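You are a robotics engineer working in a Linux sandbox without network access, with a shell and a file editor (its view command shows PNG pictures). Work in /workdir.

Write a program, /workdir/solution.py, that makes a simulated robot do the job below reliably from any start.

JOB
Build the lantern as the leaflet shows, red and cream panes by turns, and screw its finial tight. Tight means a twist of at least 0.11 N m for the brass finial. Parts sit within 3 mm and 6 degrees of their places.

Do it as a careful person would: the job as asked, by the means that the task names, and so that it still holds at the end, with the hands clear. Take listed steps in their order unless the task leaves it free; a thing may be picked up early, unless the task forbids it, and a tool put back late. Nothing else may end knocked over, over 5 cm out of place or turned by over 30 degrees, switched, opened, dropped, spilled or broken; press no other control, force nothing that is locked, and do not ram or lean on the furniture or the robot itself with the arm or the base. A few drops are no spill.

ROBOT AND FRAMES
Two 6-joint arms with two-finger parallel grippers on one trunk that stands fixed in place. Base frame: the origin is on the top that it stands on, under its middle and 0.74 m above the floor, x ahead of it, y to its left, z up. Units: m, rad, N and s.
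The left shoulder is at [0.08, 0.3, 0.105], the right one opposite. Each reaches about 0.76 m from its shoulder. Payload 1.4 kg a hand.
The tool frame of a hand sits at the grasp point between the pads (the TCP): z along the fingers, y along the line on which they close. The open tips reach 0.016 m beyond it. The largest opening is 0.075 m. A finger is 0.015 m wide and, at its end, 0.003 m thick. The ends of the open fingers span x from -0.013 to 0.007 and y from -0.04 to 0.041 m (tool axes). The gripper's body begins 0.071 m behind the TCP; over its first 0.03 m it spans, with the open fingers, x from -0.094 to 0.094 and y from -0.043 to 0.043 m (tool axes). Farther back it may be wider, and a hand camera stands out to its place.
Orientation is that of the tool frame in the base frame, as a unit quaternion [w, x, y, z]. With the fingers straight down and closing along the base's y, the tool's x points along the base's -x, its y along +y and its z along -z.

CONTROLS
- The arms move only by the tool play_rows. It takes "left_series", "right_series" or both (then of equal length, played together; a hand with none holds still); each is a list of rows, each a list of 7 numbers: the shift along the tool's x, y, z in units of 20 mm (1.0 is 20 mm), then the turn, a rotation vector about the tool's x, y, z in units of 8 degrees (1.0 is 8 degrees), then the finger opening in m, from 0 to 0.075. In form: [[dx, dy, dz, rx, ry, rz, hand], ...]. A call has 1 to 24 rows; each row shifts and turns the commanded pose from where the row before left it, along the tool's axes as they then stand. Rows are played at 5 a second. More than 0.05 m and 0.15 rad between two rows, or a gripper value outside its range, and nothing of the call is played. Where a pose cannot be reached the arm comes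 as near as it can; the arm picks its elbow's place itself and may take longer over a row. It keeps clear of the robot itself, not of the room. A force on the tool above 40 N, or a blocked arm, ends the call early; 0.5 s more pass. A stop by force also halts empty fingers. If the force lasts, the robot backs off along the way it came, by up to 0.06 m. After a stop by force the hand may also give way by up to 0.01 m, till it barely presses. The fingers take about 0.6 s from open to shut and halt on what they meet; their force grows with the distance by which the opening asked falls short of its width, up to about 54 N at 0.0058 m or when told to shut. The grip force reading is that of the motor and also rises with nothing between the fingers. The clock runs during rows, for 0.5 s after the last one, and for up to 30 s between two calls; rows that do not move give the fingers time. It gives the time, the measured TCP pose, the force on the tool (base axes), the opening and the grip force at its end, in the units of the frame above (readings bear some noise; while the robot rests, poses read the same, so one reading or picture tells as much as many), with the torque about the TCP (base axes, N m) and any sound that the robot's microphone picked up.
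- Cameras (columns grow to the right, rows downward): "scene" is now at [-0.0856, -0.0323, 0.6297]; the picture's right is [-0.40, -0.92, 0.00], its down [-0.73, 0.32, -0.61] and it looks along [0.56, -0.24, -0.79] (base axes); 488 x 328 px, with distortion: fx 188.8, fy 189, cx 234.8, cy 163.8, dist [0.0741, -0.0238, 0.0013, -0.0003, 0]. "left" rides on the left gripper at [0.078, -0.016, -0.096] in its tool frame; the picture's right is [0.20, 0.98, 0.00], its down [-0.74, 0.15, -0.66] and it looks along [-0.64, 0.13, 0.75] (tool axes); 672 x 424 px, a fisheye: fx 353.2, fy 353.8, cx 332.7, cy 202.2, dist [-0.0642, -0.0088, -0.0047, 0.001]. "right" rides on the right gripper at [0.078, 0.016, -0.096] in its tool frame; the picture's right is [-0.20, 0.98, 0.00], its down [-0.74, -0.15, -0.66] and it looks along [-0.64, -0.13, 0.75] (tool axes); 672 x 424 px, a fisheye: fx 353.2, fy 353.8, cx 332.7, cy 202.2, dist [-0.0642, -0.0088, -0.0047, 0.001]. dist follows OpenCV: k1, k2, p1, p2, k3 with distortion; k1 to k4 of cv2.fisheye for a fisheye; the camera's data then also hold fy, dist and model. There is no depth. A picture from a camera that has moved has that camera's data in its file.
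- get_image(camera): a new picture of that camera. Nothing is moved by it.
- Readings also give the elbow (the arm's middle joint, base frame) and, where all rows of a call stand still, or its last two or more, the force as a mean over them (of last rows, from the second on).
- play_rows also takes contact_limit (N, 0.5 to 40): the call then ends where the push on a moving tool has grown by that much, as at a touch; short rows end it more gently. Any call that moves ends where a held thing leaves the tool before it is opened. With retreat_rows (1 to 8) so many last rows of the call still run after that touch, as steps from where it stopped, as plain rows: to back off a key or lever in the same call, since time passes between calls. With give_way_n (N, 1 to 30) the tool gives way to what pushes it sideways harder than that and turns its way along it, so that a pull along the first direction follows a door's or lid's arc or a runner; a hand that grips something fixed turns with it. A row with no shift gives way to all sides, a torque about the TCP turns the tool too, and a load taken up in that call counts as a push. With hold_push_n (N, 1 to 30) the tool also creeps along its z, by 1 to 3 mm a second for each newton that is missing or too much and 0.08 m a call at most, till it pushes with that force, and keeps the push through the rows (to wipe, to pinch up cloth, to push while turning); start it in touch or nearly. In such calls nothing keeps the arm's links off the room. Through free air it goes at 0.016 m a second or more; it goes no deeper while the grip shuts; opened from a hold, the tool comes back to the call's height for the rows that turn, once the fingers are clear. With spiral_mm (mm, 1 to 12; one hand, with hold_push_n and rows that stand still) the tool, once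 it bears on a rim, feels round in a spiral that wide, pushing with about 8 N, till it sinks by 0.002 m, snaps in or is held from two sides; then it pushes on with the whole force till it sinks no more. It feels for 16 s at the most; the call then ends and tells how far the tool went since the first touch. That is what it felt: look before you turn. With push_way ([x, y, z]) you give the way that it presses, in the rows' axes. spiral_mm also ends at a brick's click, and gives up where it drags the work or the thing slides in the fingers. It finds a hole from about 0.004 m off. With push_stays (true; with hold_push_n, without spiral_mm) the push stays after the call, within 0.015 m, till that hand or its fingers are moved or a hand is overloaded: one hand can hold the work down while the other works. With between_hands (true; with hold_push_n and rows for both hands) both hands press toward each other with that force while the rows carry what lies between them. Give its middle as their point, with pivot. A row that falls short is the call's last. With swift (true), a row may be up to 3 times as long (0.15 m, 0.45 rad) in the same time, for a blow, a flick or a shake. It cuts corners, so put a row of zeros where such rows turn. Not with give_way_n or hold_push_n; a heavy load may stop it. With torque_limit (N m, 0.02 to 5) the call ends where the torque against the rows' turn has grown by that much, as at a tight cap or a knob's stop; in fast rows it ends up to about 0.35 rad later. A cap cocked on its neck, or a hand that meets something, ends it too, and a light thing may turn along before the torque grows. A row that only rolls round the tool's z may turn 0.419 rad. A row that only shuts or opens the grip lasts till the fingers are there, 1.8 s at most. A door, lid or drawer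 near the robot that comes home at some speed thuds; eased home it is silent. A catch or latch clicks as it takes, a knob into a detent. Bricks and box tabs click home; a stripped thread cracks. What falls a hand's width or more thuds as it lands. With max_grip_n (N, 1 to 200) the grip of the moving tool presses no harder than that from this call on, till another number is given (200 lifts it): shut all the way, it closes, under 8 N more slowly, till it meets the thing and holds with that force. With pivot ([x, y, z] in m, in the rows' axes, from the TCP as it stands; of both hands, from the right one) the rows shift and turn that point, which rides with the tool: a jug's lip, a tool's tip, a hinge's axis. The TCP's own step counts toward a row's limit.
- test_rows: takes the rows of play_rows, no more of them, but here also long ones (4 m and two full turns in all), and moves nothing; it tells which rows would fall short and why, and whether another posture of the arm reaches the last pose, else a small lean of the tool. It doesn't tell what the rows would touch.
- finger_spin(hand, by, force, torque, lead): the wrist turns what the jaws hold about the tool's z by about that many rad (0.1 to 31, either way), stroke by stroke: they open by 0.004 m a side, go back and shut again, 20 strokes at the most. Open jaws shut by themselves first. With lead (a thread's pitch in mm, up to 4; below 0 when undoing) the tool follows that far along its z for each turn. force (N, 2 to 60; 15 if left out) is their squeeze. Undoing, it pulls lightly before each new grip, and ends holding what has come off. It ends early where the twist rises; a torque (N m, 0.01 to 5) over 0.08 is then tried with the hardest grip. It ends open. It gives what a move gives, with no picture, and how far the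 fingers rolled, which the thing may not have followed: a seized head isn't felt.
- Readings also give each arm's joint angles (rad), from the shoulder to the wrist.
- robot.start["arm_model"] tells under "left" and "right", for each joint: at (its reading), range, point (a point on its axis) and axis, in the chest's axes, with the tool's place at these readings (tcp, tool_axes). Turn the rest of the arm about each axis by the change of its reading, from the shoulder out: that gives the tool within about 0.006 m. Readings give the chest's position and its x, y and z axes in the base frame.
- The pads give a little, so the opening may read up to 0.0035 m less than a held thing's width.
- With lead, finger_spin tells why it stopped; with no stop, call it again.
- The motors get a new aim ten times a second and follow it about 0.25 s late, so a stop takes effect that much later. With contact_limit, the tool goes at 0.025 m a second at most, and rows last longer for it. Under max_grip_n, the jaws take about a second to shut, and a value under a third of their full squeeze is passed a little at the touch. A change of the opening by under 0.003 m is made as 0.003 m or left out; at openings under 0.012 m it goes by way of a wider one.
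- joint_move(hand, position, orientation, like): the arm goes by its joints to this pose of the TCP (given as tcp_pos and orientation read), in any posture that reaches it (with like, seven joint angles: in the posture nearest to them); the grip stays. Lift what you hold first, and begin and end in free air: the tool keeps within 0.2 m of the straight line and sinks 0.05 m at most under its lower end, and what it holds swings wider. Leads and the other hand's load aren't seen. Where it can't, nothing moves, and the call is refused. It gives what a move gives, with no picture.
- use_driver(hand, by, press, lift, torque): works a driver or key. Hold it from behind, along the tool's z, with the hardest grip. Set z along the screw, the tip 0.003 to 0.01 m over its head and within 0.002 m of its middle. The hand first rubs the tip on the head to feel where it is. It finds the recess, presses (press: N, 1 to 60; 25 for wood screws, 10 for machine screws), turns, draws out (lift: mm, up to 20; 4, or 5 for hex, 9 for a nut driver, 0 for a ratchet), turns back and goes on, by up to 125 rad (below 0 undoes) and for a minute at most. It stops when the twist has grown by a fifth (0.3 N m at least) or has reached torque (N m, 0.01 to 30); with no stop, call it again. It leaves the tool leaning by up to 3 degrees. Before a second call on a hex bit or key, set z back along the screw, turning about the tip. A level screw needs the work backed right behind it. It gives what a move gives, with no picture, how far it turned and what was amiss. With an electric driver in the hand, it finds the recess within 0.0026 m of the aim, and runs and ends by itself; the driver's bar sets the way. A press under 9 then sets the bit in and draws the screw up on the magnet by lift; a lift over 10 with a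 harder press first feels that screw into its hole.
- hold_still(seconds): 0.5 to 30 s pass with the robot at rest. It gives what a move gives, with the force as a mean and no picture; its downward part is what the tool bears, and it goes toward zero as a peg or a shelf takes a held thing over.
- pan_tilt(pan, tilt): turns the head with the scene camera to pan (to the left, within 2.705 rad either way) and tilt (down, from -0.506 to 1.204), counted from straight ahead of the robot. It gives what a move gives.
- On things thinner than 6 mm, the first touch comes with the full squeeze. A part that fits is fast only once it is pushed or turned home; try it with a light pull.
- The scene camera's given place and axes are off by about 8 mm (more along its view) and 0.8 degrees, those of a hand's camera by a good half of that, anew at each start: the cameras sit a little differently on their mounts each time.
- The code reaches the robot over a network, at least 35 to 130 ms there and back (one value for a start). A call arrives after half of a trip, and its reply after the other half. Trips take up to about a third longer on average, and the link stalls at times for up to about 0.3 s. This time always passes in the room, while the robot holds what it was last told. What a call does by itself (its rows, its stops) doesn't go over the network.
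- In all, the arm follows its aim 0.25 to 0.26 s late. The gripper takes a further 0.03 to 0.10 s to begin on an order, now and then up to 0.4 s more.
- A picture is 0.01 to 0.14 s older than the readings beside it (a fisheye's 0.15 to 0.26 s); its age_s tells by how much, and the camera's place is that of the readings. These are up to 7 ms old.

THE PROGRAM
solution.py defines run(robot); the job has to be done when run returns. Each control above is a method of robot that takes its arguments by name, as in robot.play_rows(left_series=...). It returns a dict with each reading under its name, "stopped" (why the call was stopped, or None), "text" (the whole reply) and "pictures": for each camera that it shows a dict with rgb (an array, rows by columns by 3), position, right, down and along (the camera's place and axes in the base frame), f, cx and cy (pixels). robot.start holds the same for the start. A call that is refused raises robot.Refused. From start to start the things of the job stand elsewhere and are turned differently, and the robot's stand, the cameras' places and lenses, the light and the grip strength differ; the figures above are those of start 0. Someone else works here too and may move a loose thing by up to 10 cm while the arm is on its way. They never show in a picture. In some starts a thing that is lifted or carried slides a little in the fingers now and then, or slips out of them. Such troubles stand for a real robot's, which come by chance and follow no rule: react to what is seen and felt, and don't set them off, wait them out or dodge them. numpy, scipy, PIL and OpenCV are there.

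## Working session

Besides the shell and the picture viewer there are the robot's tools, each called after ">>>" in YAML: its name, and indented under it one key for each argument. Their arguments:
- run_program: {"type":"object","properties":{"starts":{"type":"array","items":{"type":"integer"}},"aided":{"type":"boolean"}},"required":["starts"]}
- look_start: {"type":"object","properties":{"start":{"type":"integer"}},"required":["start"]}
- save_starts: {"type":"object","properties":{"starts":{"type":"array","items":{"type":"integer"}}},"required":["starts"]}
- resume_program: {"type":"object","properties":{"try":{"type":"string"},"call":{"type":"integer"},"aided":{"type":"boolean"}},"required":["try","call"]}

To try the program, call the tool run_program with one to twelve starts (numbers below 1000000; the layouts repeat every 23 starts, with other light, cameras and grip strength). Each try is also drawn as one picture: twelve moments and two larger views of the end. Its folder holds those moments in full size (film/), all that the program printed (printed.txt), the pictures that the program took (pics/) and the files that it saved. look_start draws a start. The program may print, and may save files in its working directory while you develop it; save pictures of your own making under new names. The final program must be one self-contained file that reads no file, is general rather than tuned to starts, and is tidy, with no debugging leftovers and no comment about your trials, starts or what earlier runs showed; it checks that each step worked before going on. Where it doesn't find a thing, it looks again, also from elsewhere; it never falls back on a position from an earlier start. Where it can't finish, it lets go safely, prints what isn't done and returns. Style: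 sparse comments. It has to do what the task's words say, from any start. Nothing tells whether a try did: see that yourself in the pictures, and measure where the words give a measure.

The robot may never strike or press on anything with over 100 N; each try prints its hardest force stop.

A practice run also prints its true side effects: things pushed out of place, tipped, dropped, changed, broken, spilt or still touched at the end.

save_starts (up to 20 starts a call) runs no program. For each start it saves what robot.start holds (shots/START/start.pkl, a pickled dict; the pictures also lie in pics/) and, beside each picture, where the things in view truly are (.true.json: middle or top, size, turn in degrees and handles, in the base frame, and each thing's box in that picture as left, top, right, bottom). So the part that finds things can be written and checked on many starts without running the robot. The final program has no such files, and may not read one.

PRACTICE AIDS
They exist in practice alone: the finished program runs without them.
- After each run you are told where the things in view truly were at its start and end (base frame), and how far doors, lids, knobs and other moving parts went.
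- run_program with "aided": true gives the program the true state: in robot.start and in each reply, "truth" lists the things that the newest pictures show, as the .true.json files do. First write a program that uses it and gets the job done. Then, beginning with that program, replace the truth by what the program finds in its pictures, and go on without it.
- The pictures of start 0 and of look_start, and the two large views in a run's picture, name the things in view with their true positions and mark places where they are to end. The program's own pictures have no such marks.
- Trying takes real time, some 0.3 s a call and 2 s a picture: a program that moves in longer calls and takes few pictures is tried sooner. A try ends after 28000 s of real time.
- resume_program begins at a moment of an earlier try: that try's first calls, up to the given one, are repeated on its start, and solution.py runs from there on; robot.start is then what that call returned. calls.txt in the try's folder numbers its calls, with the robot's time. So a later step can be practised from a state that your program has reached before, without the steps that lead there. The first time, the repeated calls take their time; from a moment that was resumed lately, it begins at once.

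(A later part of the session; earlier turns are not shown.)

```bash
cd /workdir; cat src/e_find.py src/f_plan.py
```

```text
# ---------------------------------------------------------------- finding the parts

def spot_base(pic):
    """Finds the base by the wood inside its ring, in a picture whose pose may be degrees off."""
    eye, best = pic.pose[:3, 3], None
    _, _, stats, centres = cv2.connectedComponentsWithStats(
        ((pic.tint("wood") > 0.9) & (pic.blind == 0)).astype(np.uint8), connectivity=4)
    for centre, (_, _, w, h, area) in zip(centres[1:], stats[1:]):
        p = pic.on_level(centre, RING_TOP)
        size = max(w, h) / pic.f[0] * length(p - eye)
        if not 0.027 < size < 0.052 or area < 0.65 * w * h or min(w, h) < 12:
            continue
        poses = [flat(0, 0, yaw) @ pose(-Z * RING_TOP) for yaw in np.arange(0, 60, 3) * DEG]
        poses = [shifted(t, eye + (p - eye) * k) for k in np.arange(0.85, 1.16, 0.025) for t in poses]
        scores = np.concatenate([sweep(pic, BASE, poses[k::20], 3.0) for k in range(20)])
        k = int(scores.argmax())
        guess = poses[k % 13 * 20 + k // 13]
        f = fit(pic, BASE, guess, [0.012] * 3 + [0.06] * 3, (8, 6, 5, 4, 3, 3, 2, 2, 1.5))
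        if f.seen > 150 and f.match > 0.6 and (best is None or f.match > best.match):
            best = f
    return best


def same_turn(t, like, period=60 * DEG):
    """The pose of a symmetric part, numbered the way that is nearest to another."""
    d = heading((inv(like) @ t)[:3, 0])
    return t @ flat(0, 0, wrap(d, period) - d)


def camera_on_hand(side, pics):
    """The camera's pose in the tool's axes, as the fingers in pictures of the open hand show it."""
    views = []
    for pic in pics:
        view = copy.copy(pic)
        view.pose, view.blind = CAMERA[side], np.zeros_like(pic.blind)
        views.append(view)
    model = make_fingers(pics[0].width)
    steps = np.arange(-15, 15.1, 1.5) * MM
    poses = [pose(CAMERA[side][:3, :3] @ (a, b, c)) for a in steps for b in steps for c in (-0.01, 0, 0.01)]
    start = poses[int(sum(sweep(v, model, poses, 3.0, around=np.eye(4)) for v in views).argmax())]
    f = fit(views, model, np.eye(4), [0.006] * 3 + [0.012] * 3, (8, 6, 5, 4, 3, 2, 2), start=start)
    return [inv(f.pose) @ CAMERA[side]] if f.match > 0.4 else []


class TableMap:
    """What pictures say about the materials at each place over the table."""
    STEP, LOW, SIZE = 0.003, np.array([-0.08, -0.8]), (260, 370)

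    def __init__(self, pics):
        self.pics, self.levels = pics, {}
        self.grid = np.stack(np.meshgrid(*map(np.arange, self.SIZE), indexing="ij"), -1) * self.STEP + self.LOW

    def level(self, tint, z):
        if (tint, z) not in self.levels:
            points = np.dstack([self.grid, np.full(self.SIZE, z)]).astype(np.float32)
            total, weight = np.zeros(self.SIZE), np.full(self.SIZE, 0.5)
            for pic in self.pics:
                uv = pic.project(points)
                w = pic.usable(uv) / (((points - pic.pose[:3, 3]) ** 2).sum(-1) + 0.02)
                total += w * pic.sample(uv, pic.tint(tint))
                weight += w
            self.levels[tint, z] = (total / weight).astype(np.float32)
        return self.levels[tint, z]

    def mean(self, image, offsets):
        """At each place, the image's mean over points that lie so far from it."""
        cells = np.rint(np.asarray(offsets)[:, :2] / self.STEP).astype(int)
        reach = np.abs(cells).max()
        kernel = np.zeros((2 * reach + 1,) * 2, np.float32)
        np.add.at(kernel, tuple((cells + reach).T), 1 / len(cells))
        return cv2.filter2D(image, -1, kernel, borderType=cv2.BORDER_CONSTANT)

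    def spot(self, tint, z, inner, outer):
        image = self.level(tint, z)
        return self.mean(image, hoops(0, inner)) - self.mean(image, hoops(outer, outer + 0.012))

    def peaks(self, score, count, spacing, taken=(), least=0.1):
        score = np.where(np.linalg.norm(self.grid - shoulder("right")[:2], axis=-1) < 0.6, score, -1)
        for place, radius in taken:
            score[np.linalg.norm(self.grid - place[:2], axis=-1) < radius] = -1
        for _ in range(count):
            cell = np.unravel_index(score.argmax(), score.shape)
            if score[cell] < least:
                return
            yield self.grid[cell], cell
            score[np.linalg.norm(self.grid - self.grid[cell], axis=-1) < spacing] = -1

    def pattern(self, layers, count):
        """The best flat poses for (image, points, weight) layers that are the same after a half turn."""
        yaws = np.arange(-90, 90, 3) * DEG
        scores = np.array([sum(w * self.mean(image, points @ rot(Z * yaw)[:2, :2].T) for image, points, w in layers)
                           for yaw in yaws])
        return [flat(*p, yaws[scores[(slice(None),) + cell].argmax()])
                for p, cell in self.peaks(scores.max(0), count, 0.02)]


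def hoops(inner, outer):
    return np.array([r * bearing(a)[:2] for r in np.linspace(inner, outer, 5)
                     for a in np.linspace(0, 2 * np.pi, 1 + int(r / 0.0006), endpoint=False)])


def clearest(pics, model, t, others, count):
    merit = [len(outline(p, model, t, others)) / (0.15 + length(p.pose[:3, 3] - t[:3, 3])) for p in pics]
    return [pics[k] for k in np.argsort(merit)[::-1][:count] if merit[k] > 0]


def confirm(pics, model, guesses, spread, others=(), least=40, views=3, reach=2):
    """Fits a model in the clearest pictures, each from the best of some guesses; the best fit comes first."""
    found, steps = [], np.arange(-reach, reach + 1) * 0.0027
    shifts = np.array([pose((x, y, 0)) for x in steps for y in steps])
    for pic in clearest(pics, model, guesses[0], others, views):
        scores = [sweep(pic, model, shifts @ t, 2.5, others) for t in guesses]
        k, n = np.unravel_index(np.argmax(scores), np.shape(scores))
        f = fit(pic, model, shifts[n] @ guesses[k], spread, (5, 4, 3, 3, 2, 2, 1.5), others)
        if f.seen >= least:
            found.append((pic, f))
    return sorted(found, key=lambda s: -s[1].match * min(1.0, s[1].seen / (2.0 * least)))


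def best_of(candidates, enough, least, views=2):
    """The first candidate that surely fits, or else the one that fits best."""
    best, most = None, least
    for found in candidates:
        merit = np.mean([f.match for _, f in found[:views]] + [least] * (len(found) < views))
        if found and merit > most:
            best, most = found[0][1].pose, merit
        if most > enough:
            break
    return best


ON_TABLE = np.r_[8 * MM, 8 * MM, 2 * MM, 0.5 * DEG, 0.5 * DEG, 5 * DEG]
ON_ITS_SIDE = np.r_[2 * MM, 8 * MM, 8 * MM, 12 * DEG, 1.5 * DEG, 1 * DEG]
SLID = np.r_[4 * MM, 0.2 * MM, 5 * MM, 0.1 * DEG, 6 * DEG, 0.1 * DEG]


def find_hexagon(table, model, others, taken):
    score = table.spot("wood", 0.02, 0.072, 0.105)
    return best_of((confirm(table.pics, model, [flat(*p, yaw * DEG) for yaw in range(0, 60, 4)], ON_TABLE, others, 100)
                    for p, _ in table.peaks(score, 6, 0.015, taken, 0.3)), 0.65, 0.4)


def find_candle(table, others, taken):
    score = table.spot("white", CANDLE_TOP, 0.017, 0.026) + table.spot("brass", 0.054, 0.004, 0.01)
    return best_of((confirm(table.pics, CANDLE, [flat(*p)], ON_TABLE, others, 35, reach=3)
                    for p, _ in table.peaks(score, 8, 0.02, taken)), 0.75, 0.55)


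def lying(place, yaw, radius, middle):
    """The pose of a round part on its side; its x points down."""
    return flat(*place[:2], yaw, radius) @ pose(r=rot(Y * 90 * DEG)) @ pose(-Z * middle)


def find_finial(table, others, taken):
    def poses(p):
        yield [lying(p, yaw * DEG, FINIAL_R, 0.014) for yaw in range(0, 360, 15)], ON_ITS_SIDE
        yield [flat(*p)], ON_TABLE

    score = table.spot("brass", 0.013, 0.009, 0.027)
    return best_of((confirm(table.pics, FINIAL, guesses, spread, others, 22, reach=5)
                    for p, _ in table.peaks(score, 10, 0.025, taken) for guesses, spread in poses(p)), 0.8, 0.62)


def find_post_rack(table):
    wood = sum(table.level("wood", z) for z in (0.06, 0.09, 0.12)) / 3
    layers = [(wood, np.vstack([t[:2, 3] + hoops(inner, outer) for t in POST_PLACES]), weight)
              for inner, outer, weight in ((0, 0.004, 1), (0.014, 0.022, -1))]
    return best_of((confirm(table.pics, POST_RACK, [t], ON_TABLE, (), 100) for t in table.pattern(layers, 4)), 0.6, 0.4)


def find_pane_rack(table):
    def bars(dx, ys):
        return np.array([t[:2, 3] + (x, y) for t in PANE_PLACES for x in dx for y in ys])

    across = np.linspace(-0.024, 0.024, 17)
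    wood, top = sum(table.level("wood", z) for z in (0.06, 0.09, 0.12)) / 3, table.level("wood", 0.132)
    layers = [(wood, bars([0], [-0.024, 0.024]), 1), (top, bars([0], across), 1),
              (top, bars([-0.02, 0.02], across), -1), (wood, bars([0], [-0.038, 0.038]), -1)]
    rack = best_of((confirm(table.pics, PANE_RACK, [t], ON_TABLE, (), 100, 5) for t in table.pattern(layers, 1)), 1.0, 0.3)
    if rack is None:
        return None

    def stands(k):
        poses = [rack @ PANE_PLACES[0] @ pose(X * 0.045 * k, rot(Y * a * DEG)) for a in range(-4, 5)]
        return sum(sweep(pic, ANY_PANE, poses, 2.5) for pic in table.pics).max()

    # The row fits nearly as well when it is off by one pane.
    return rack @ pose(X * 0.045 * (np.convolve([stands(k) for k in range(-1, 7)], np.ones(6), "valid").argmax() - 1))


def redness(pics, t, others):
    """How much of a pane's silk looks red."""
    shares = []
    for pic in pics:
        eye = apply(inv(t), pic.pose[:3, 3])
        points = apply(t, [[np.sign(eye[0]) * PANE[0] / 2, y, z] for y in (-0.012, 0, 0.012)
                           for z in np.linspace(0.03, 0.12, 10)])
        uv = pic.project(points)
        ok = pic.usable(uv) & ~hidden(points, pic.pose[:3, 3], others, 0.004)
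        if abs(eye[0]) > 0.2 * length(eye - 0.1 * Z):
            shares += list(pic.sample(uv, pic.tint("red"))[ok])
    return float(np.mean(shares)) if len(shares) > 5 else np.nan


def near_edge(pic, t):
    """The way from a pane's middle to its edge on the camera's side, in its own axes."""
    return Y * np.sign(apply(inv(t), pic.pose[:3, 3])[1])


def foot_shift(pic, t):
    """How far towards the camera a held pane's foot is seen against the table, or None."""
    steps, near = np.arange(-0.016, 0.016, 0.00025), near_edge(pic, t)
    uv = pic.project(apply(t, [[near * (PANE[1] / 2 + u) + X * x * MM for x in range(-2, 3)] for u in steps]))
    uv = uv[:np.r_[pic.usable(uv, 1).all(1), False].argmin()]
    beyond = np.flatnonzero(pic.sample(uv, pic.tint("wood")).max(1) < 0.5) if len(uv) > 2 else []
    if not len(beyond):
        return None
    first = max(beyond[0] - 6, 0)
    return steps[first + np.gradient(pic.sample(uv)[..., 1].min(1))[first:first + 14].argmax()]


def pane_has_slid(pic, t):
    """The camera sees a held pane edge on, so only the ends of its near edge tell."""
    edge, drops = near_edge(pic, t) * PANE[1] / 2, np.arange(-0.003, 0.012, 0.0002)
    uv = pic.project(apply(t, [[edge + (x, 0, PANE[2] - d) for x in (-MM, 0, MM)] for d in drops]))
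    tones = np.log(pic.sample(uv).mean(1) + 8)
    steps = np.linalg.norm(tones[6:] - tones[:-6], axis=1) * pic.usable(uv[:-6]).all(1)
    if steps.max() > 0.4 and drops[steps.argmax() + 3] > 0.003:
        return True
    shift = foot_shift(pic, t)
    return bool(pic.usable(pic.project(apply(t, edge)), 5)) if shift is None else abs(shift) > 0.0024


def stands_straight(pics, post, others):
    """Whether a post's head is seen over its socket."""
    leans = np.array([(a, b, 0) for a in range(-11, 12) for b in range(-11, 12)]) * DEG
    poses = np.array([post @ turned(np.eye(4), v, 0.012 * Z) for v in leans])
    scores = [s for s in (sweep(pic, POST, poses, 3.0, others, post, HEAD) for pic in pics) if s.any()]
    if not scores:
        return True
    score = np.mean(scores, 0) - 0.5 * np.linalg.norm(leans, axis=1)
    return score.max() > 0.08 and length(leans[score.argmax()]) < 2.5 * DEG


# ---------------------------------------------------------------- keeping clear

@functools.lru_cache(64)
def hand_balls(opening):
    """Balls (x, y, z, radius) that outline the hand, in the tool's axes."""
    rows = []
    for s in (-1, 1):
        c = finger_corners(opening, s)
        for i in range(len(c)):
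            count = 2 + int((FINGER_BACK - FINGER[i, 1]) / 0.014)
            rows += [strung(c[i, 0], c[i, 2], count), strung(c[i, 1], c[i, 3], count)]
            if i:
                rows += [strung(c[i - 1, k], c[i, k], n)[1:-1] for k, n in enumerate((3, 3, 6, 3))]
    rows += [strung((-0.084, y, -0.074), (0.002, y, -0.074), 5, 0.012) for y in np.linspace(-0.04, 0.04, 5)]
    rows += [strung((-0.01, 0, -0.1), (0.07, 0.016, -0.1), 5, 0.007), [[0.083, 0.016, -0.1, 0.019]],
             strung((-0.044, 0, -0.11), (-0.044, 0, -0.17), 3, 0.038)]
    return np.vstack(rows)


def beside(balls, a, b):
    """The least distance of balls from a line between two points."""
    t = np.clip((balls[:, :3] - a) @ (b - a) / length(b - a) ** 2, 0, 1)
    return float((np.linalg.norm(balls[:, :3] - a - np.outer(t, b - a), axis=1) - balls[:, 3]).min())


class Room:
    """Convex solids on the table, and what the hand carries."""

    def __init__(self, arm, solids, load=None, opening=None):
        solids = [np.array([[0, 0, 1.0, 0]])] + list(solids)
        self.arm, self.stand, self.planes = arm, arm.stand(), np.vstack(solids).astype(np.float32)
        self.firsts = np.cumsum([0] + [len(s) for s in solids[:-1]])
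        self.balls = hand_balls(round(arm.opening if opening is None else opening, 3)) * [1, SIGN[arm.side], 1, 1]
        if load is not None:
            self.balls = np.vstack([self.balls, load])

    def gaps(self, balls, table=True):
        d = self.planes[:, :3] @ balls[:, :3].T.astype(np.float32) - self.planes[:, 3:]
        return np.maximum.reduceat(d, self.firsts)[0 if table else 1:].min(0) - balls[:, 3]

    def clearance(self, q):
        t, p, _ = chain(self.arm.side, self.arm.links(q))
        hand = moved_balls(self.balls, self.stand @ t)
        p = apply(self.stand, p)
        limbs = [strung(p[1], p[2], 8, 0.034)[2:], strung(p[2], p[3], 8, 0.036), strung(p[3], p[4], 3, 0.04)]
        own = min(beside(hand, p[1], p[2]), beside(hand, p[0] * [1, 1, 0], p[0] + 0.02 * Z)) - 0.046
        return min(float(self.gaps(np.vstack([hand] + limbs)).min()), own)

    def route(self, start, goal, margin=0.018):
        """Motor angles that lead from start to goal, or None."""
        ends = [(q, min(self.clearance(q), margin) - 0.002) for q in (start, goal)]

        def free(a, b):
            t, span = 0.0, apart(a, b)
            while t < 1:
                q = a + (b - a) * t
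                spare = self.clearance(q) - min([margin] + [c + 0.12 * apart(q, e) for e, c in ends])
                if spare < 0:
                    return False
                t += max(spare, 0.008) / (span + 1e-9)
            return True

        if free(start, goal):
            return [goal]
        rng = np.random.default_rng(0)
        trees = [[(start, None)], [(goal, None)]]
        for n in range(1200):
            q = self.sample(rng, start, goal, n)
            if q is None:
                continue
            joined = []
            for tree in trees:
                near = sorted(tree, key=lambda node: apart(node[0], q))[:3]
                parent = next((node for node in near if free(node[0], q)), None)
                if parent is not None:
                    tree.append((q, parent))
                    joined.append(tree[-1])
            if len(joined) == 2:
                return shortened(lineage(joined[0])[::-1] + lineage(joined[1])[1:], free)[1:]
        return None

    def sample(self, rng, start, goal, n):
        t = self.arm.tool_at(start + (goal - start) * np.clip(rng.uniform(-0.4, 1.4), 0, 1))
        wide = min(1.0, 0.3 + n / 100)
        p = t[:3, 3] + wide * np.r_[rng.normal(0, 0.07, 2), rng.uniform(-0.02, 0.2)]
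        t = pose(p, rot(bearing(bearing_from(self.arm.side, p) - 90 * DEG) * rng.uniform(-5, 45) * DEG * wide)
                 @ rot(Z * rng.normal(0, 0.6 * wide)) @ t[:3, :3])
        q, room = self.arm.motors(t)
        return q if room > 0.02 and self.clearance(q) > 0.004 else None


def apart(a, b):
    """At most how far any point of the hand moves between two sets of motor angles."""
    return length((a - b) * [0.5, 0.5, 0.5, 0.4, 0.35, 0.15])


def lineage(node):
    return [node[0]] + (lineage(node[1]) if node[1] is not None else [])


def shortened(path, free):
    for _ in range(2):
        path = [q for a, b in zip(path, path[1:]) for q in (a, (a + b) / 2)] + path[-1:]
        out, i = [path[0]], 0
        while i < len(path) - 1:
            i = next((k for k in range(len(path) - 1, i + 1, -1) if free(path[i], path[k])), i + 1)
            out.append(path[i])
        path = out
    return path


def eased(arm, tool):
    """The tool pose, leaned as little as the joints need to get there."""
    axis = bearing(bearing_from(arm.side, tool[:3, 3]) - 90 * DEG)
    leaned = [turned(tool, axis * a * DEG, tool[:3, 3]) for a in (0, 2, -2, 4, -4, 6, -6, 8, 10, 12, 14, 16)]
    return next((t for t in leaned if arm.motors(t)[1] > 0.02), tool)


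def views_of(arm, point, distances):
    """Tool poses from which the camera sees a point in the open part of its picture."""
    around = bearing_from(arm.side, point)
    ray = arm.mount()[:3, :3] @ unit([0, -0.22, 1])
    for yaw, tilt, out, distance in itertools.product(range(-100, 101, 20), (-20, -5, 10, 25), (0, 10, 20), distances):
        r = rot(bearing(around - 90 * DEG) * out * DEG) @ hand_axes(around + yaw * DEG, tilt * DEG)
        yield pose(point - r @ (arm.mount()[:3, 3] + ray * distance), r)
```

```bash
cd /workdir; cat src/g_work.py src/h_hand.py
```

```text
# ---------------------------------------------------------------- the workplace

class Part:
    """A loose part with its pose, or one that sits on a host."""

    def __init__(self, name, model, t=None, host=None):
        self.name, self.model = name, model
        self.leave(t, host)

    def leave(self, t, host=None):
        self.place, self.host, self.astray = t, host, False

    @property
    def pose(self):
        return placed(self.place, self.host)

    def solids(self):
        return [moved_solid(s, self.pose) for s in self.model.solids]


class Lost(Trouble):
    """A part is not where it was."""

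    def __init__(self, part):
        super().__init__(f"the {part.name} is not where it was")
        part.astray = True


def placed(t, host):
    return t if host is None else host.pose @ t


def level(t):
    return flat(t[0, 3], t[1, 3], heading(t[:3, 0]))


def found(t, name):
    if t is None:
        raise Trouble(f"the {name} is not to be seen")
    return t


def reaching(side, radius, around, z, yaw=0, tilt=0, out=0):
    """A tool pose by its radius and bearing from the shoulder; angles in degrees."""
    p = shoulder(side) * [1, 1, 0] + bearing(around * DEG) * radius + z * Z
    return pose(p, rot(bearing((around - 90) * DEG) * out * DEG) @ hand_axes((around + yaw) * DEG, tilt * DEG))


SURVEY = ([(0.15, a, 0.195, 0, 14) for a in (-50, -15, 20, 55)]
          + [(0.25, a, 0.205, -80, 0, 15) for a in (55, 20, -15)] + [(0.25, a, 0.205, 80, 0, 15) for a in (-15, -50, -85)]
          + [(0.36, a, 0.205, 80, 0, 20) for a in (-50, -20, 15)])
ROUGH = np.r_[[6 * MM] * 3, [1.2 * DEG] * 3]
WIDE = (8, 6, 5, 4, 3, 2, 2, 1.5)


class Workplace:
    """Knows where everything is, and moves a hand among it."""

    def __init__(self, robot):
        self.arm, self.other = Arm(robot, "right"), Arm(robot, "left")
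        self.base, self.roof = Part("base", BASE), Part("roof", ROOF)
        self.candle, self.finial = Part("candle", CANDLE), Part("finial", FINIAL)
        self.rack, self.post_rack = Part("pane rack", PANE_RACK), Part("post rack", POST_RACK)
        self.parts, self.posts, self.panes, self.fixed = [], [], [], []
        self.held = self.in_hand = None
        self.offsets = itertools.cycle((0, 12, -12, 6, -6))

    def solids(self, *without):
        return self.fixed + self.other.bulk() + [s for p in self.parts if p not in without
                                                 and self.held not in (p, p.host or p) for s in p.solids()]

    def built(self):
        return [p for p in self.parts if self.base in (p, p.host)]

    def racked(self):
        return [p for p in self.panes if p.host is self.rack and p is not self.held]

    def lantern(self):
        """A model of the base with what is built on it."""
        m = Model().include(BASE, np.eye(4))
        for part in self.parts:
            if part.host is self.base and part.name in ("post", "roof"):
                m.include(part.model, part.place)
            elif part.host is self.base:
                m.solids += [moved_solid(s, part.place) for s in part.model.solids]
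        return m

    def covers(self, pic, *without):
        """The solids that may hide something in a picture."""
        carried = self.held is not None and self.held not in without
        return self.solids(*without) + ([moved_solid(s, pic.tool @ self.in_hand) for s in self.held.model.solids]
                                        if carried else [])

    def room(self, *without, opening=None):
        load = None if self.held is None else moved_balls(self.held.model.balls, self.in_hand)
        return Room(self.arm, self.solids(*without), load, opening)

    def way_to(self, tool):
        room, (goal, spare) = self.room(), self.arm.motors(tool)
        return spare > -0.005 and (room.route(self.arm.q, goal, 0.018 + self.arm.doubt) or room.route(self.arm.q, goal, 0.009))

    def travel(self, tool):
        path = self.way_to(tool)
        if not path:
            raise Trouble("no free way for the hand")
        if not self.arm.follow([q for q in path for _ in range(2)][:-1]):
            self.arm.play([])
            self.check_grip()
            raise Trouble("the hand was stopped on its way")

    def check_grip(self):
        if self.held is not None and self.arm.width < 0.002:
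            part, self.held, self.arm.load = self.held, None, 0.0
            part.leave(self.arm.tool @ self.in_hand)
            raise Lost(part)

    def open_to(self, opening):
        """Sets the empty fingers, once nothing stands in their way."""
        rooms = [self.room(opening=o) for o in np.linspace(self.arm.opening, opening, 4)]
        for _ in range(5):
            if min(room.clearance(self.arm.q) for room in rooms) < min(0.005, rooms[0].clearance(self.arm.q)) - MM:
                self.arm.slide(eased(self.arm, shifted(self.arm.tool, Z * 0.015)), rest=0)
        self.arm.opening = opening

    def viewpoints(self, point, count, distances, without):
        """Free tool poses that show a point from different sides."""
        room, others, options, chosen = self.room(), self.solids(*without), [], []
        for t in views_of(self.arm, point, distances):
            q, spare = self.arm.motors(t)
            eye = (t @ self.arm.mount())[:3, 3]
            if spare > 0.03 and room.clearance(q) > 0.02 and not hidden(point[None], eye, others, 0.004)[0]:
                options.append((t, q, unit(eye - point)))
        while options and len(chosen) < count:
            best = max(options, key=lambda o: min([length(o[2] - c[2]) for c in chosen] + [9])
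                       - 0.1 * apart(o[1], self.arm.q))
            chosen.append(best)
            options = [o for o in options if length(o[2] - best[2]) > 0.15]
        return [t for t, _, _ in sorted(chosen, key=lambda c: c[1][5])]

    def pictures_of(self, point, count, distances=(0.16, 0.2), without=()):
        pics = []
        for t in self.viewpoints(point, count, distances, without):
            self.travel(t)
            pics.append(self.arm.picture())
        return pics

    def rise(self):
        """Takes both hands up from where they start, and the left one aside."""
        for arm in (self.other, self.arm):
            p = arm.tool[:3, 3]
            around = bearing_from(arm.side, p) / DEG
            arm.slide(reaching(arm.side, radius_from(arm.side, p) - 0.02, around, 0.165, 0, 8), rest=0)
            aside = 40 if arm.side == "left" else around
            arm.follow([arm.motors(reaching(arm.side, 0.24, aside, 0.225, 0, 19))[0]], rest=0)

    def look_round(self):
        """Pictures of the whole table from above, each time from other places."""
        pics, offset = [], next(self.offsets)
        for radius, around, *rest in SURVEY:
            tool = eased(self.arm, reaching("right", radius, around + offset, *rest))
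            q = self.arm.motors(tool)[0]
            if not self.fixed:
                self.arm.follow([q])
            elif self.room().clearance(q) > 0.012 and self.way_to(tool):
                self.travel(tool)
            else:
                continue
            pics.append(self.arm.picture(18 if self.arm.doubt else 6))
            if self.held is not None:
                blind_out(pics[-1], moved_balls(self.held.model.balls, pics[-1].tool @ self.in_hand))
        return pics

    def sightings(self, pics, part, others=()):
        fits = [(p, fit(p, part.model, part.pose, ROUGH, WIDE, others)) for p in pics]
        return [(p, f) for p, f in fits if f.seen > 120 and f.match > 0.55]

    def survey(self):
        """Finds all parts, and learns the arm's errors from how base and roof look from different sides."""
        arm, pics = self.arm, self.look_round()
        fingers = camera_on_hand("right", pics[:6])
        if fingers:
            arm.errors[MOUNT] = gap(CAMERA["right"], fingers[0])

        def adjust(*sightings):
            found(sightings[0] or None, "base")
            places = calibrate(arm, [seen for seen in sightings if seen], fingers)
            for part, t in zip((self.base, self.roof), places):
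                part.leave(t)
            for p in pics:
                arm.place(p)

        for pic in pics:
            arm.place(pic, 8)
        base, loose = self.base, [self.roof, self.candle, self.finial]
        adjust([(p, f) for p in pics for f in [spot_base(p)] if f])
        adjust(self.sightings(pics, base))
        table = TableMap(pics)
        self.list_racks(table, [base])
        for part in loose:
            part.leave(found(self.seek(part, table), part.name))
            self.parts.append(part)
        pics += self.pictures_of(apply(base.pose, 0.025 * Z), 5, (0.19,), [base])
        if fit(pics[-1], BASE, base.pose, ROUGH, WIDE, self.solids(base)).match < 0.35:
            raise Lost(base)
        for _ in range(2):
            adjust(*(self.sightings(pics, p, self.solids(p)) for p in (base, self.roof)))
        self.list_racks(TableMap(pics), [base] + loose)

    def list_racks(self, table, loose):
        posts, panes = level(found(find_post_rack(table), "post rack")), level(found(find_pane_rack(table), "pane rack"))
        self.post_rack.leave(posts)
        self.rack.leave(panes)
        self.posts = sorted((Part("post", POST, posts @ t) for t in POST_PLACES), key=lambda p: p.pose[:2, 3] @ (0.3, 1))
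        self.panes = sorted((Part("pane", RED, t, self.rack) for t in PANE_PLACES), key=lambda p: p.pose[0, 3])
        self.parts = loose + self.posts + self.panes
        self.fixed = [moved_solid(POST_RACK.solids[-1], posts), moved_solid(PANE_RACK.solids[-1], panes),
                      box_solid((0, -1, -0.1), (0.3, 1, 0.5), pose(X * (self.panes[-1].pose[0, 3] + 0.062), rot(Y * 15 * DEG))),
                      box_solid((0.12, posts[1, 3] + 0.1, 0), (1, 1, 0.07)),
                      box_solid((-0.075, -0.045, 0), (0.015, 0.045, 0.7))]
        reds = np.array([redness(table.pics, p.pose, self.solids(p)) for p in self.panes])
        if np.isnan(reds).any() or np.sort(reds)[3] - np.sort(reds)[2] < 0.15:
            raise Trouble("red and cream panes can't be told apart")
        for k in np.argsort(reds)[:3]:
            self.panes[k].model = CREAM

    def seek(self, part, table):
        """Searches the table for a part."""
        near = [p for p in (self.base, self.roof) if p is not part and p is not self.held and p in self.parts]
        if part is self.base:
            taken = [(p.pose[:3, 3], 0.14) for p in near if p.host is None]
            t = find_hexagon(table, self.lantern(), self.solids(*self.built()), taken)
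            return t if t is None else same_turn(t, part.pose)
        others = self.solids(part)
        if part is self.roof:
            return find_hexagon(table, ROOF, others, [(self.base.pose[:3, 3], 0.14)])
        if part is self.candle:
            return find_candle(table, others, [])
        if part is self.finial:
            return find_finial(table, others, [(self.base.pose[:3, 3], 0.09)])
        return None

    def locate(self, part, table, places):
        """Looks for a part at the (pose, host) places where it may well be, and then all over the table."""
        model, own = (self.lantern(), self.built()) if part is self.base else (part.model, [part])
        for t, host in places:
            seen = best_of([confirm(table.pics, model, [placed(t, host)], ROUGH / 3, self.solids(*own), 20)], 1.0, 0.5)
            if seen is not None:
                return part.leave(seen if host is None else t, host)
        part.leave(found(self.seek(part, table), part.name))


# ---------------------------------------------------------------- picking and placing

def spin(a):
    return flat(0, 0, a * DEG)


def hold(height, tilt, back=0.0, yaw=0.0):
    """A tool pose in a part's axes; angles in degrees."""
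    return spin(yaw) @ pose((-back, 0, height), hand_axes(0, tilt * DEG))


def pane_hold(height, tilt):
    """Beyond a tilt of 15 degrees the camera no longer sees the pane's foot."""
    return hold(height, tilt, 0.016 - tilt * 0.0005, 90)


class Grasp:
    """How a sort of part is gripped and seated.

    holds are (cost, tool pose) choices, makeshifts those that only serve to put the part down another way,
    spins the turns that leave it the same, depth how far it goes into its seat, and play how far off it
    may land there, across the fingers and along them.
    """

    def __init__(self, holds, spins, width, opening, force, depth, play, spread, weight=0.0, makeshifts=()):
        self.holds, self.makeshifts, self.spins = holds, makeshifts, [spin(a) for a in spins]
        self.width, self.opening, self.force = width, opening, force
        self.depth, self.play, self.spread, self.weight = depth, np.array(play), spread, weight


ROUND = range(0, 360, 15)
GRASPS = {
    "base": Grasp([(abs(t - 4) / 20, hold(0.0378, t)) for t in (-4, 4, 12)], ROUND,
                  0.0462, 0.062, 40, 0.012, (0, 0), ON_TABLE, 5.0),
    "candle": Grasp([(abs(t - 8) / 20, hold(0.04, t)) for t in (-8, 0, 8, 16, 24)], ROUND,
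                    0.038, 0.06, 20, 0.009, (1.2 * MM, 1.2 * MM), ON_TABLE),
    "post": Grasp([(abs(t - 10) / 20, hold(0.133, t)) for t in (2, 6, 10, 14, 18, 22, 26)], ROUND,
                  0.0126, 0.032, 45, 0.012, (1.6 * MM, 1.6 * MM), np.r_[3 * MM, 3 * MM, MM, DEG, DEG, DEG]),
    "pane": Grasp([(abs(t - 10) / 20 + 1.2 * (t > 15) + 60 * (h - 0.114), pane_hold(h, t))
                   for t in (0, 5, 10, 15, 20, 25) for h in (0.114, 0.122)], (0, 180),
                  0.005, 0.032, 50, 0.013, (0.6 * MM, 1.1 * MM), np.r_[3 * MM, 3 * MM, MM, 0.3 * DEG, 2 * DEG, 1.5 * DEG],
                  makeshifts=[(10 * (0.11 - h), hold(h, t, 0.004, 90)) for t in (10, 20) for h in (0.106, 0.096, 0.086)]),
    "roof": Grasp([(abs(t - 20) / 20, hold(0.056, t, 0, yaw)) for t in (14, 20, 26, 32) for yaw in (0, 15, 30, 45)],
                  range(0, 360, 60), 0.0296, 0.05, 50, 0.012, (1.5 * MM, 1.5 * MM), ON_TABLE, 2.0),
    "finial": Grasp([(abs(t - 52) / 20, hold(0.017, t, 0.008)) for t in (34, 40, 46, 52, 58, 64)], ROUND,
                    0.0248, 0.048, 30, 0.0035, (0.9 * MM, 0.9 * MM), ON_ITS_SIDE,
                    makeshifts=[(0, hold(0.014, 90, 0.008) @ spin(roll)) for roll in (0, 180)]),
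}


def squeezed(in_hand, by_faces):
    """A part's pose in the tool's axes, once the pads have centred it."""
    x, _, z = in_hand[:3, :3].T
    t = turned(in_hand, swing(x, Y * np.sign(x[1])) if by_faces else swing(z, z * [1, 0, 1]), np.zeros(3))
    return shifted(t, -Y * t[1, 3])


def between_pads(in_hand, wobble):
    """The covariance of a held part's pose; it slides and turns mostly in the pads' plane."""
    root = spread_at(np.eye(4), [1.5 * MM, 0.6 * MM, 1.5 * MM, wobble, DEG, wobble], in_hand)
    return root @ root.T


class Search:
    """Where a seat may lie from where it was seen, given the taps that missed it."""
    STEP = 0.2 * MM

    def __init__(self, play):
        steps = np.arange(-30, 31) * self.STEP
        self.grid, self.play = np.stack(np.meshgrid(steps, steps, indexing="ij"), -1), play
        far = ((self.grid / [0.7 * MM, 1.2 * MM]) ** 2).sum(-1)
        self.odds, self.taps = np.exp(-far / 2) + 0.05 * np.exp(-far / 12), 0

    def hits(self, at):
        return 0.85 * np.exp(-0.7 * (((self.grid - at) / self.play) ** 2).sum(-1) ** 2)

    def missed(self, at):
        self.odds *= 1 - self.hits(at)
        self.taps += 1

    def best(self):
        merit = cv2.filter2D(self.odds, -1, self.hits(0.0), borderType=cv2.BORDER_CONSTANT)
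        return self.grid[np.unravel_index(merit.argmax(), merit.shape)]


def way_out(arm, tool):
    return [eased(arm, shifted(tool, Z * h)) for h in (0.012, 0.024, 0.036)]


def strain(room, tools):
    """How near tool poses come to the arm's limits and to other things; infinite where they fail."""
    solved = [room.arm.motors(t) for t in tools]
    spare = min(s for _, s in solved)
    if spare < 0.005:
        return np.inf
    clear = min(room.clearance(q) for q, _ in solved)
    if clear < 0.0015:
        return np.inf
    q = solved[0][0]
    return (max(0.0, 0.05 / spare - 0.5) + max(0.0, 0.008 / clear - 0.7) + 0.1 * abs(q[5])
            + 2 * max(0.0, 62 * DEG - q[2]))


def easiest(options, strain_of):
    """Of (cost, option) pairs, the least sum of cost and strain, and its option."""
    best = (np.inf, None)
    for cost, option in sorted(options, key=lambda o: o[0]):
        if cost >= best[0]:
            break
        best = min(best, (cost + strain_of(option), option), key=lambda b: b[0])
    return best


def effort(room, shut, tool, depth):
    """The strain of coming to a part with open fingers, and of lifting it out of its fit with shut ones."""
    near = strain(room, [tool, shifted(tool, Z * (depth + 0.005))])
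    return near if np.isinf(near) else near + 0.5 * (strain(room, way_out(room.arm, tool)) + strain(shut, [tool]))
```

```bash
cd /workdir; cat src/i_build.py
```

```text
NEARBY = np.r_[2 * MM, 2 * MM, 1.2 * MM, 0.3 * DEG, 0.3 * DEG, 0.6 * DEG]
SWAY = np.r_[2 * MM, 2 * MM, MM, 0.4 * DEG, 0.4 * DEG, 1.5 * DEG]
ORIGIN = np.zeros(3)


class Hand(Workplace):
    """Takes parts and seats them."""

    def __init__(self, robot):
        super().__init__(robot)
        self.planned_hold, self.unsure = None, False

    def best_spin(self, part, t, g):
        """The least effort of holding a part at a pose, and the turn of it that gives this."""
        grasp = GRASPS[part.name]
        room, shut = (Room(self.arm, self.solids(part), None, o) for o in (grasp.opening, grasp.width))
        return easiest([(0, s) for s in grasp.spins], lambda s: effort(room, shut, t @ s @ g, grasp.depth))

    def hold_for(self, part, target, holds=None, start=None):
        """The least effort of bringing a part to a target, and the hold that gives it."""
        def both_ends(g):
            cost = self.best_spin(part, part.pose if start is None else start, g)[0]
            return cost if np.isinf(cost) else cost + self.best_spin(part, target, g)[0]

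        return easiest(GRASPS[part.name].holds if holds is None else holds, both_ends)

    def best_hold(self, part, target, holds=None):
        g = self.hold_for(part, target, holds)[1]
        if g is None:
            raise Trouble(f"the hand can't get at the {part.name}")
        return self.best_spin(part, part.pose, g)[1] @ g

    def see(self, part):
        """Looks at a part once more, or at the rack or the lantern that it sits in."""
        pic = self.arm.picture()
        if part.host in (self.base, self.rack):
            return self.see_host(part.host, pic)
        f = fit(pic, part.model, part.pose, GRASPS[part.name].spread, WIDE, self.covers(pic, part))
        if f.match < 0.3:
            raise Lost(part)
        part.leave(f.pose)

    def see_rack(self, pic):
        model = make_pane_rack([(p.model, p.place) for p in self.racked()])
        f = fit(pic, model, level(self.rack.pose), NEARBY, WIDE, self.covers(pic, *self.racked()))
        if f.seen > 40 and f.match > 0.3:
            self.rack.leave(f.pose)

    def see_lantern(self, pic):
        f = fit(pic, self.lantern(), level(self.base.pose), NEARBY, WIDE, self.covers(pic, *self.built()))
        if f.seen > 40 and f.match < 0.32:
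            raise Lost(self.base)
        if f.seen > 40:
            self.base.leave(f.pose)

    def see_roof(self, pic):
        f = fit(pic, ROOF, self.roof.pose, SWAY, WIDE, self.covers(pic, *self.built()))
        if f.seen < 40 or f.match < 0.32:
            raise Lost(self.roof)
        self.roof.leave(inv(self.base.pose) @ f.pose, self.base)

    def see_host(self, host, pic):
        if host is not None:
            {self.roof: self.see_roof, self.base: self.see_lantern, self.rack: self.see_rack}[host](pic)

    def see_held(self, pic, least=0.0):
        """Finds how the part lies in the fingers, and how far it has slid; less than least doesn't count."""
        part, pic = self.held, between_fingers(pic)
        t = pic.tool @ self.in_hand
        others = self.solids() + [s for p in self.parts if p.host is part for s in p.solids()]
        f = fit(pic, part.model, t, between_pads(self.in_hand, 0.03 * DEG), WIDE, others)
        f = fit(pic, part.model, t, between_pads(self.in_hand, 0.2 * DEG), (1.5, 1.5), others, f.pose)
        far = hunt(pic, part.model, t, pic.tool, SLID, others, 1000)
        f = far if far.match > f.match + 0.08 else f
        slid = length(gap(t, f.pose)[:3]) if f.seen > 20 and f.match > 0.3 else 0.0
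        if slid > least:
            self.in_hand = inv(pic.tool) @ f.pose
        return slid

    def approach(self, part, g):
        """Brings the open fingers round a part."""
        arm = self.arm
        self.open_to(GRASPS[part.name].opening)
        self.travel(way_out(arm, part.pose @ g)[-1])
        self.see(part)
        arm.sync()
        way_in = way_out(arm, part.pose @ g)[1::-1] + [shifted(part.pose @ g, Z * 0.001)]
        if not arm.follow([arm.motors(t)[0] for t in way_in], pace=0.25, rest=0):
            raise Lost(part)
        arm.steer(ORIGIN, (part.pose @ g)[:3, 3], [MM, 1.2 * MM, 1.5 * MM])

    def take(self, part, g):
        arm, grasp = self.arm, GRASPS[part.name]
        self.approach(part, g)
        arm.play([], rest=2)
        self.see(part)
        if abs(arm.grip(0, max_grip_n=grasp.force, rest=6) - grasp.width) > 0.003:
            arm.grip(grasp.opening)
            raise Lost(part)
        self.held, self.in_hand = part, squeezed(inv(arm.tool) @ part.pose, part.name == "pane")
        self.planned_hold, self.unsure = g, False
        self.lift(grasp)

    def lift(self, grasp):
        self.arm.load = grasp.weight
        self.arm.slide(shifted(self.arm.tool, Z * (grasp.depth + 0.006)), step=0.004, pace=0.15)
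        self.check_grip()
        if self.held.name != "pane":
            self.see_held(self.arm.picture())

    def free_spots(self, part, poses_at):
        """(cost, pose) choices of free places on the table; poses_at gives the part's poses at a place and bearing."""
        room, options = Room(self.arm, self.solids(part)), []
        for radius, around in itertools.product(np.arange(0.2, 0.38, 0.03), np.arange(-80, 75, 8) * DEG):
            p = shoulder("right") * [1, 1, 0] + radius * bearing(around)
            if p[1] > self.rack.pose[1, 3] - 0.12:
                options += [(8 * length((p - self.arm.tool[:3, 3])[:2]), t) for t in poses_at(p, around)
                            if room.gaps(moved_balls(part.model.balls, t), table=False).min() > 0.03]
        return options

    def square(self):
        """Stands a pane that has slid on the table between loose fingers, and grips it anew."""
        arm, g = self.arm, self.planned_hold
        spots = self.free_spots(self.held, lambda p, around: [flat(*p[:2], around + a * DEG) for a in range(0, 360, 30)])
        empty = Room(arm, self.solids(), None, 0.011)
        t = easiest(spots, lambda t: strain(empty, [t @ g, shifted(t @ g, Z * 0.03)]))[1]
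        self.travel(shifted(found(t, "free place") @ g, Z * 0.03))
        arm.sync()
        arm.slide(shifted(t @ g, Z * 0.018), step=0.004, pace=0.15, rest=0)
        arm.lower(ORIGIN, g[2, 3] - 0.004)
        self.check_grip()
        arm.relax()
        t, seen = level(arm.tool @ self.in_hand), False
        for _ in range(5):
            tool = t @ (g if seen else spin(0 if g[1, 2] > 0 else 180) @ pane_hold(g[2, 3], 8))
            arm.grip(0.011, rest=6)
            arm.slide(tool, step=0.003, pace=0.15, rest=0)
            arm.steer(ORIGIN, tool[:3, 3], [MM, 1.2 * MM, 1.5 * MM])
            arm.grip(0, max_grip_n=GRASPS["pane"].force, rest=8)
            self.in_hand = squeezed(inv(arm.tool) @ t, True)
            self.check_grip()
            pic, t = between_fingers(arm.picture()), arm.tool @ self.in_hand
            shift = foot_shift(pic, t)
            if seen and (shift is None or abs(shift) < 0.0015):
                break
            seen = shift is not None
            t = level(t @ pose(near_edge(pic, t) * (shift if seen else 0.012)))
            self.in_hand = squeezed(inv(arm.tool) @ t, True)
        self.unsure = False
        self.lift(GRASPS["pane"])

    def let_go(self, t, host=None):
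        arm, grasp = self.arm, GRASPS[self.held.name]
        arm.load = 0.0
        arm.relax()
        if self.held.name == "pane":
            # A pane that still rocks would fall against the side of its slot.
            arm.grip(0.011, rest=40)
        else:
            arm.grip(grasp.width + 0.004, rest=6)
        arm.grip(grasp.opening - 0.004, rest=2)
        self.held.leave(t, host)
        self.held = None
        self.lift_hand()

    def lift_hand(self):
        self.arm.follow([self.arm.motors(t)[0] for t in way_out(self.arm, self.arm.tool)], pace=0.3)

    def set_down(self, t, host=None):
        """Puts what the hand holds on the table, or in its rack."""
        arm = self.arm
        if self.held.name in ("post", "pane"):
            return self.put(t, host)
        self.travel(shifted(t @ inv(self.in_hand), Z * 0.018))
        self.check_grip()
        if self.see_held(arm.picture(), 1.5 * MM) > 0.003:
            self.travel(shifted(t @ inv(self.in_hand), Z * 0.018))
        arm.slide(shifted(t @ inv(self.in_hand), Z * 0.002), step=0.004, pace=0.15, rest=0)
        arm.lower(self.in_hand[:3, 3], t[2, 3] - 0.006)
        self.let_go(arm.tool @ self.in_hand)

    def put_back(self):
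        self.set_down(self.held.place, self.held.host)

    def over(self, seat, host, height, aside=ORIGIN):
        """The tool pose that holds the part over the mouth of its seat."""
        return shifted(placed(seat, host) @ inv(self.in_hand), Z * (GRASPS[self.held.name].depth + height) + aside)

    def look(self, host):
        """Looks at the host and at the held part; gives how far that has slid, where one picture tells."""
        self.check_grip()
        pic = self.arm.picture()
        if self.held is not self.roof:
            self.see_host(host, pic)
        return pic, 0.0 if self.held.name == "pane" else self.see_held(pic, 1.5 * MM)

    def bring(self, seat, host):
        """Carries the part to just before its seat; gives the seat, turned as the hand likes it."""
        part = self.held
        for _ in range(3):
            if part.name == "pane" and self.unsure:
                self.square()
            turn = self.best_spin(part, placed(seat, host), inv(self.in_hand))[1]
            if turn is None:
                if seat is not part.place:
                    self.put_back()
                raise Trouble(f"the {part.name} lies awry in the fingers")
            turned_seat, aside = seat @ turn, 0.008 * Z
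            if host is self.base and (part.name == "pane" or part.name == "post" and len(self.racked()) < 6):
                aside = 0.032 * unit(host.pose[:3, :3] @ seat[:3, 3] * [1, 1, 0]) + 0.002 * Z
            self.travel(eased(self.arm, self.over(turned_seat, host, 0.005, aside)))
            pic, slid = self.look(host)
            self.unsure = part.name == "pane" and host is self.base and pane_has_slid(between_fingers(pic), pic.tool @ self.in_hand)
            if slid < 0.003 and not self.unsure:
                break
        return turned_seat

    def tap(self, seat, host, search):
        """Taps the part on its seat a few times, each at the likeliest place; true once it has sunk in."""
        arm, part, grasp = self.arm, self.held, GRASPS[self.held.name]
        across = unit(self.over(seat, host, 0)[:3, 1] * [1, 1, 0])
        axes = np.array([across, np.cross(Z, across)])

        def rim():
            return placed(seat, host)[:3, 3] + Z * grasp.depth

        def foot():
            return apply(arm.tool, self.in_hand[:3, 3]) - rim()

        def aim(aside):
            goal = rim() + aside + 0.0035 * arm.arc(rim())
            return arm.steer(self.in_hand[:3, 3], goal, np.r_[grasp.play / 2, 1.6 * MM])

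        arm.sync()
        for count in range(5):
            aside = search.best() @ axes
            arm.slide(self.over(seat, host, 0.004 if count else 0.006, aside), pace=0.15, rest=0)
            if part is self.roof:
                arm.settle(self.over(seat, host, 0.0035, aside))
            if count == 0:
                aim(aside)
                arm.play([], rest=2)
                if self.look(host)[1] > 0.004:
                    return False
            self.check_grip()
            if not aim(aside) and length(foot()[:2] - aside[:2]) > 0.002:
                return False
            here = foot()
            if arm.lower(self.in_hand[:3, 3], rim()[2] - min(0.005, 0.6 * grasp.depth)) and length(foot()[:2]) < 0.007:
                self.check_grip()
                if part is self.finial:
                    return True
                arm.slide(self.over(seat, host, -0.001 - grasp.depth, foot() * [1, 1, 0]), step=0.002, pace=0.08, rest=0)
                arm.lower(self.in_hand[:3, 3], rim()[2] - grasp.depth - 0.003)
                if foot()[2] < -0.55 * grasp.depth:
                    return True
                arm.slide(self.over(seat, host, 0.002, foot() * [1, 1, 0]), step=0.002, pace=0.15, rest=0)
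            elif foot()[2] > 0.0025 and part.name == "pane":
                return False
            search.missed(axes @ (here - arm.arc(rim()) * here[2]))
        return False

    def put(self, seat, host):
        """Brings what the hand holds into its seat on a host."""
        arm, part, grip = self.arm, self.held, None
        for _ in range(7):
            turned_seat = self.bring(seat, host)
            again = self.in_hand is grip
            if not again:
                grip, search = self.in_hand, Search(GRASPS[part.name].play)
            before, sunk, self.unsure = arm.tool, False, True
            try:
                sunk = self.tap(turned_seat, host, search)
                self.unsure = again or search.taps < 5
            finally:
                if not sunk:
                    arm.slide(shifted(arm.tool, Z * 0.003), pace=0.15, rest=0)
                    arm.slide(before, pace=0.15, rest=0)
            if sunk:
                self.check_grip()
                self.let_go(turned_seat, host)
                return self.see_host(host, arm.picture())
        raise Trouble(f"the {part.name} doesn't go in")

    def stations(self, part):
        """(cost, (pose, host)) choices of free places where a part may be put down to be taken anew."""
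        if part.name in ("post", "pane"):
            berths = ([(t, self.rack) for t in PANE_PLACES] if part.name == "pane"
                      else [(self.post_rack.pose @ t, None) for t in POST_PLACES])
            return [(0, berth) for berth in berths
                    if all(length(gap(placed(*berth), p.pose)[:3]) > 0.012 for p in self.posts + self.panes)]

        def poses_at(p, around):
            return [lying(p, around + a * DEG, FINIAL_R, 0.014) for a in (-80, 80)] if part is self.finial else [flat(*p[:2])]

        return [(cost, (t, None)) for cost, t in self.free_spots(part, poses_at)]

    def fetch(self, part, target):
        """Takes a part so that it can be brought to a target; it may have to be put down another way first."""
        if np.isinf(self.hold_for(part, target)[0]):
            holds = GRASPS[part.name].makeshifts
            station = easiest(self.stations(part), lambda s: self.hold_for(part, placed(*s), holds)[0]
                              + self.hold_for(part, target, start=placed(*s))[0])[1]
            if station is None:
                raise Trouble(f"the hand can't get at the {part.name}")
            self.take(part, self.best_hold(part, placed(*station), holds))
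            self.set_down(*station)
        self.take(part, self.best_hold(part, target))


class Builder(Hand):
    def handy_place(self):
        """A free place for the base at which the hand reaches all its seats with ease."""
        now, options = level(self.base.pose), []
        room = Room(self.arm, self.solids(self.base, self.candle))
        for radius, around in itertools.product(np.arange(0.23, 0.305, 0.01), np.arange(-40, 50, 2) * DEG):
            t = same_turn(flat(*(shoulder("right") + radius * bearing(around))[:2], around), now)
            clear = room.gaps(moved_balls(BASE.balls, t), table=False).min()
            options.append((abs(radius - 0.27) + 0.1 * length(gap(now, t)[:3]) + 3 * max(0.0, 0.03 - clear)
                            + max(0.0, 0.22 - length(gap(t, self.roof.pose)[:2])), t))
        return min(options, key=lambda o: o[0])[1]

    def draw_base_near(self):
        target = self.handy_place()
        d = gap(level(self.base.pose), target)
        if self.held is None and (length(d[:3]) > 0.015 or abs(d[5]) > 6 * DEG):
            self.take(self.base, self.best_hold(self.base, target))
        if self.held is self.base:
            self.set_down(target)
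            self.base.leave(level(self.base.pose))
            self.see(self.base)

    def install(self, part, seat):
        if self.held not in (None, part):
            self.put_back()
        if part is self.roof and self.held is None:
            g = self.best_hold(part, self.base.pose @ seat)
            self.open_to(OPEN)
            self.travel(shifted(self.base.pose @ seat @ self.best_spin(part, self.base.pose @ seat, g)[1] @ g, Z * 0.016))
            self.see_lantern(self.arm.picture())
        if self.held is None:
            self.fetch(part, self.base.pose @ seat)
        self.put(seat, self.base)

    def fill(self, parts, seats):
        """Puts those of some like parts that are still loose into the seats that are still empty, far ones first."""
        for seat in sorted(seats, key=lambda t: -radius_from("right", (self.base.pose @ t)[:3, 3])):
            if not any(p.host is self.base and length(gap(p.place, seat)[:3]) < 0.01 for p in parts):
                self.install(min((p for p in parts if p.host is not self.base), key=lambda p: p is not self.held), seat)

    def slants(self):
        """How far each pane leans in its slot, as seen from above the others."""
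        angles, votes = np.arange(-5, 5.1, 0.25) * DEG, {pane: [] for pane in self.panes}
        self.open_to(GRASPS["pane"].opening)
        above = [way_out(self.arm, pane.pose @ self.best_hold(pane, pane.pose))[-1] for pane in self.panes]
        for tool in sorted(above, key=lambda t: self.arm.motors(t)[0][5]):
            self.travel(tool)
            pic = self.arm.picture()
            self.see_lantern(pic)
            for pane in self.panes:
                poses = [pane.pose @ pose(r=rot(Y * a)) for a in angles]
                scores = sweep(pic, pane.model, poses, 1.5, self.solids(pane), tag=SILK)
                if scores.max() > 0.55 and length((tool - pane.pose)[:2, 3]) > 0.03:
                    votes[pane].append(angles[scores.argmax()])
        for pane in self.panes:
            if not votes[pane]:
                raise Lost(pane)
        return [np.median(votes[pane]) for pane in self.panes]

    def straighten_panes(self):
        for _ in range(8):
            leaning = [pane for pane, slant in zip(self.panes, self.slants()) if abs(slant) > 1.4 * DEG]
            if not leaning:
                return
            for pane in leaning:
                self.approach(pane, self.best_hold(pane, pane.pose))
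                self.arm.grip(0, max_grip_n=10, rest=8)
                self.held = pane
                self.let_go(pane.place, self.base)

    def build_frame(self):
        self.fill([self.candle], [pose(Z * FLOOR)])
        if not any(p.host is self.base for p in self.posts) and self.held in (None, self.base):
            self.draw_base_near()
        self.fill(self.posts, [socket_place(k) for k in range(6)])
        for model, first in ((RED, 0), (CREAM, 1)):
            self.fill([p for p in self.panes if p.model is model], [slot_place(k) for k in range(first, 6, 2)])
        if self.roof.host is None and self.held is None:
            self.straighten_panes()
        self.fill([self.roof], [pose(Z * ROOF_Z)])
```

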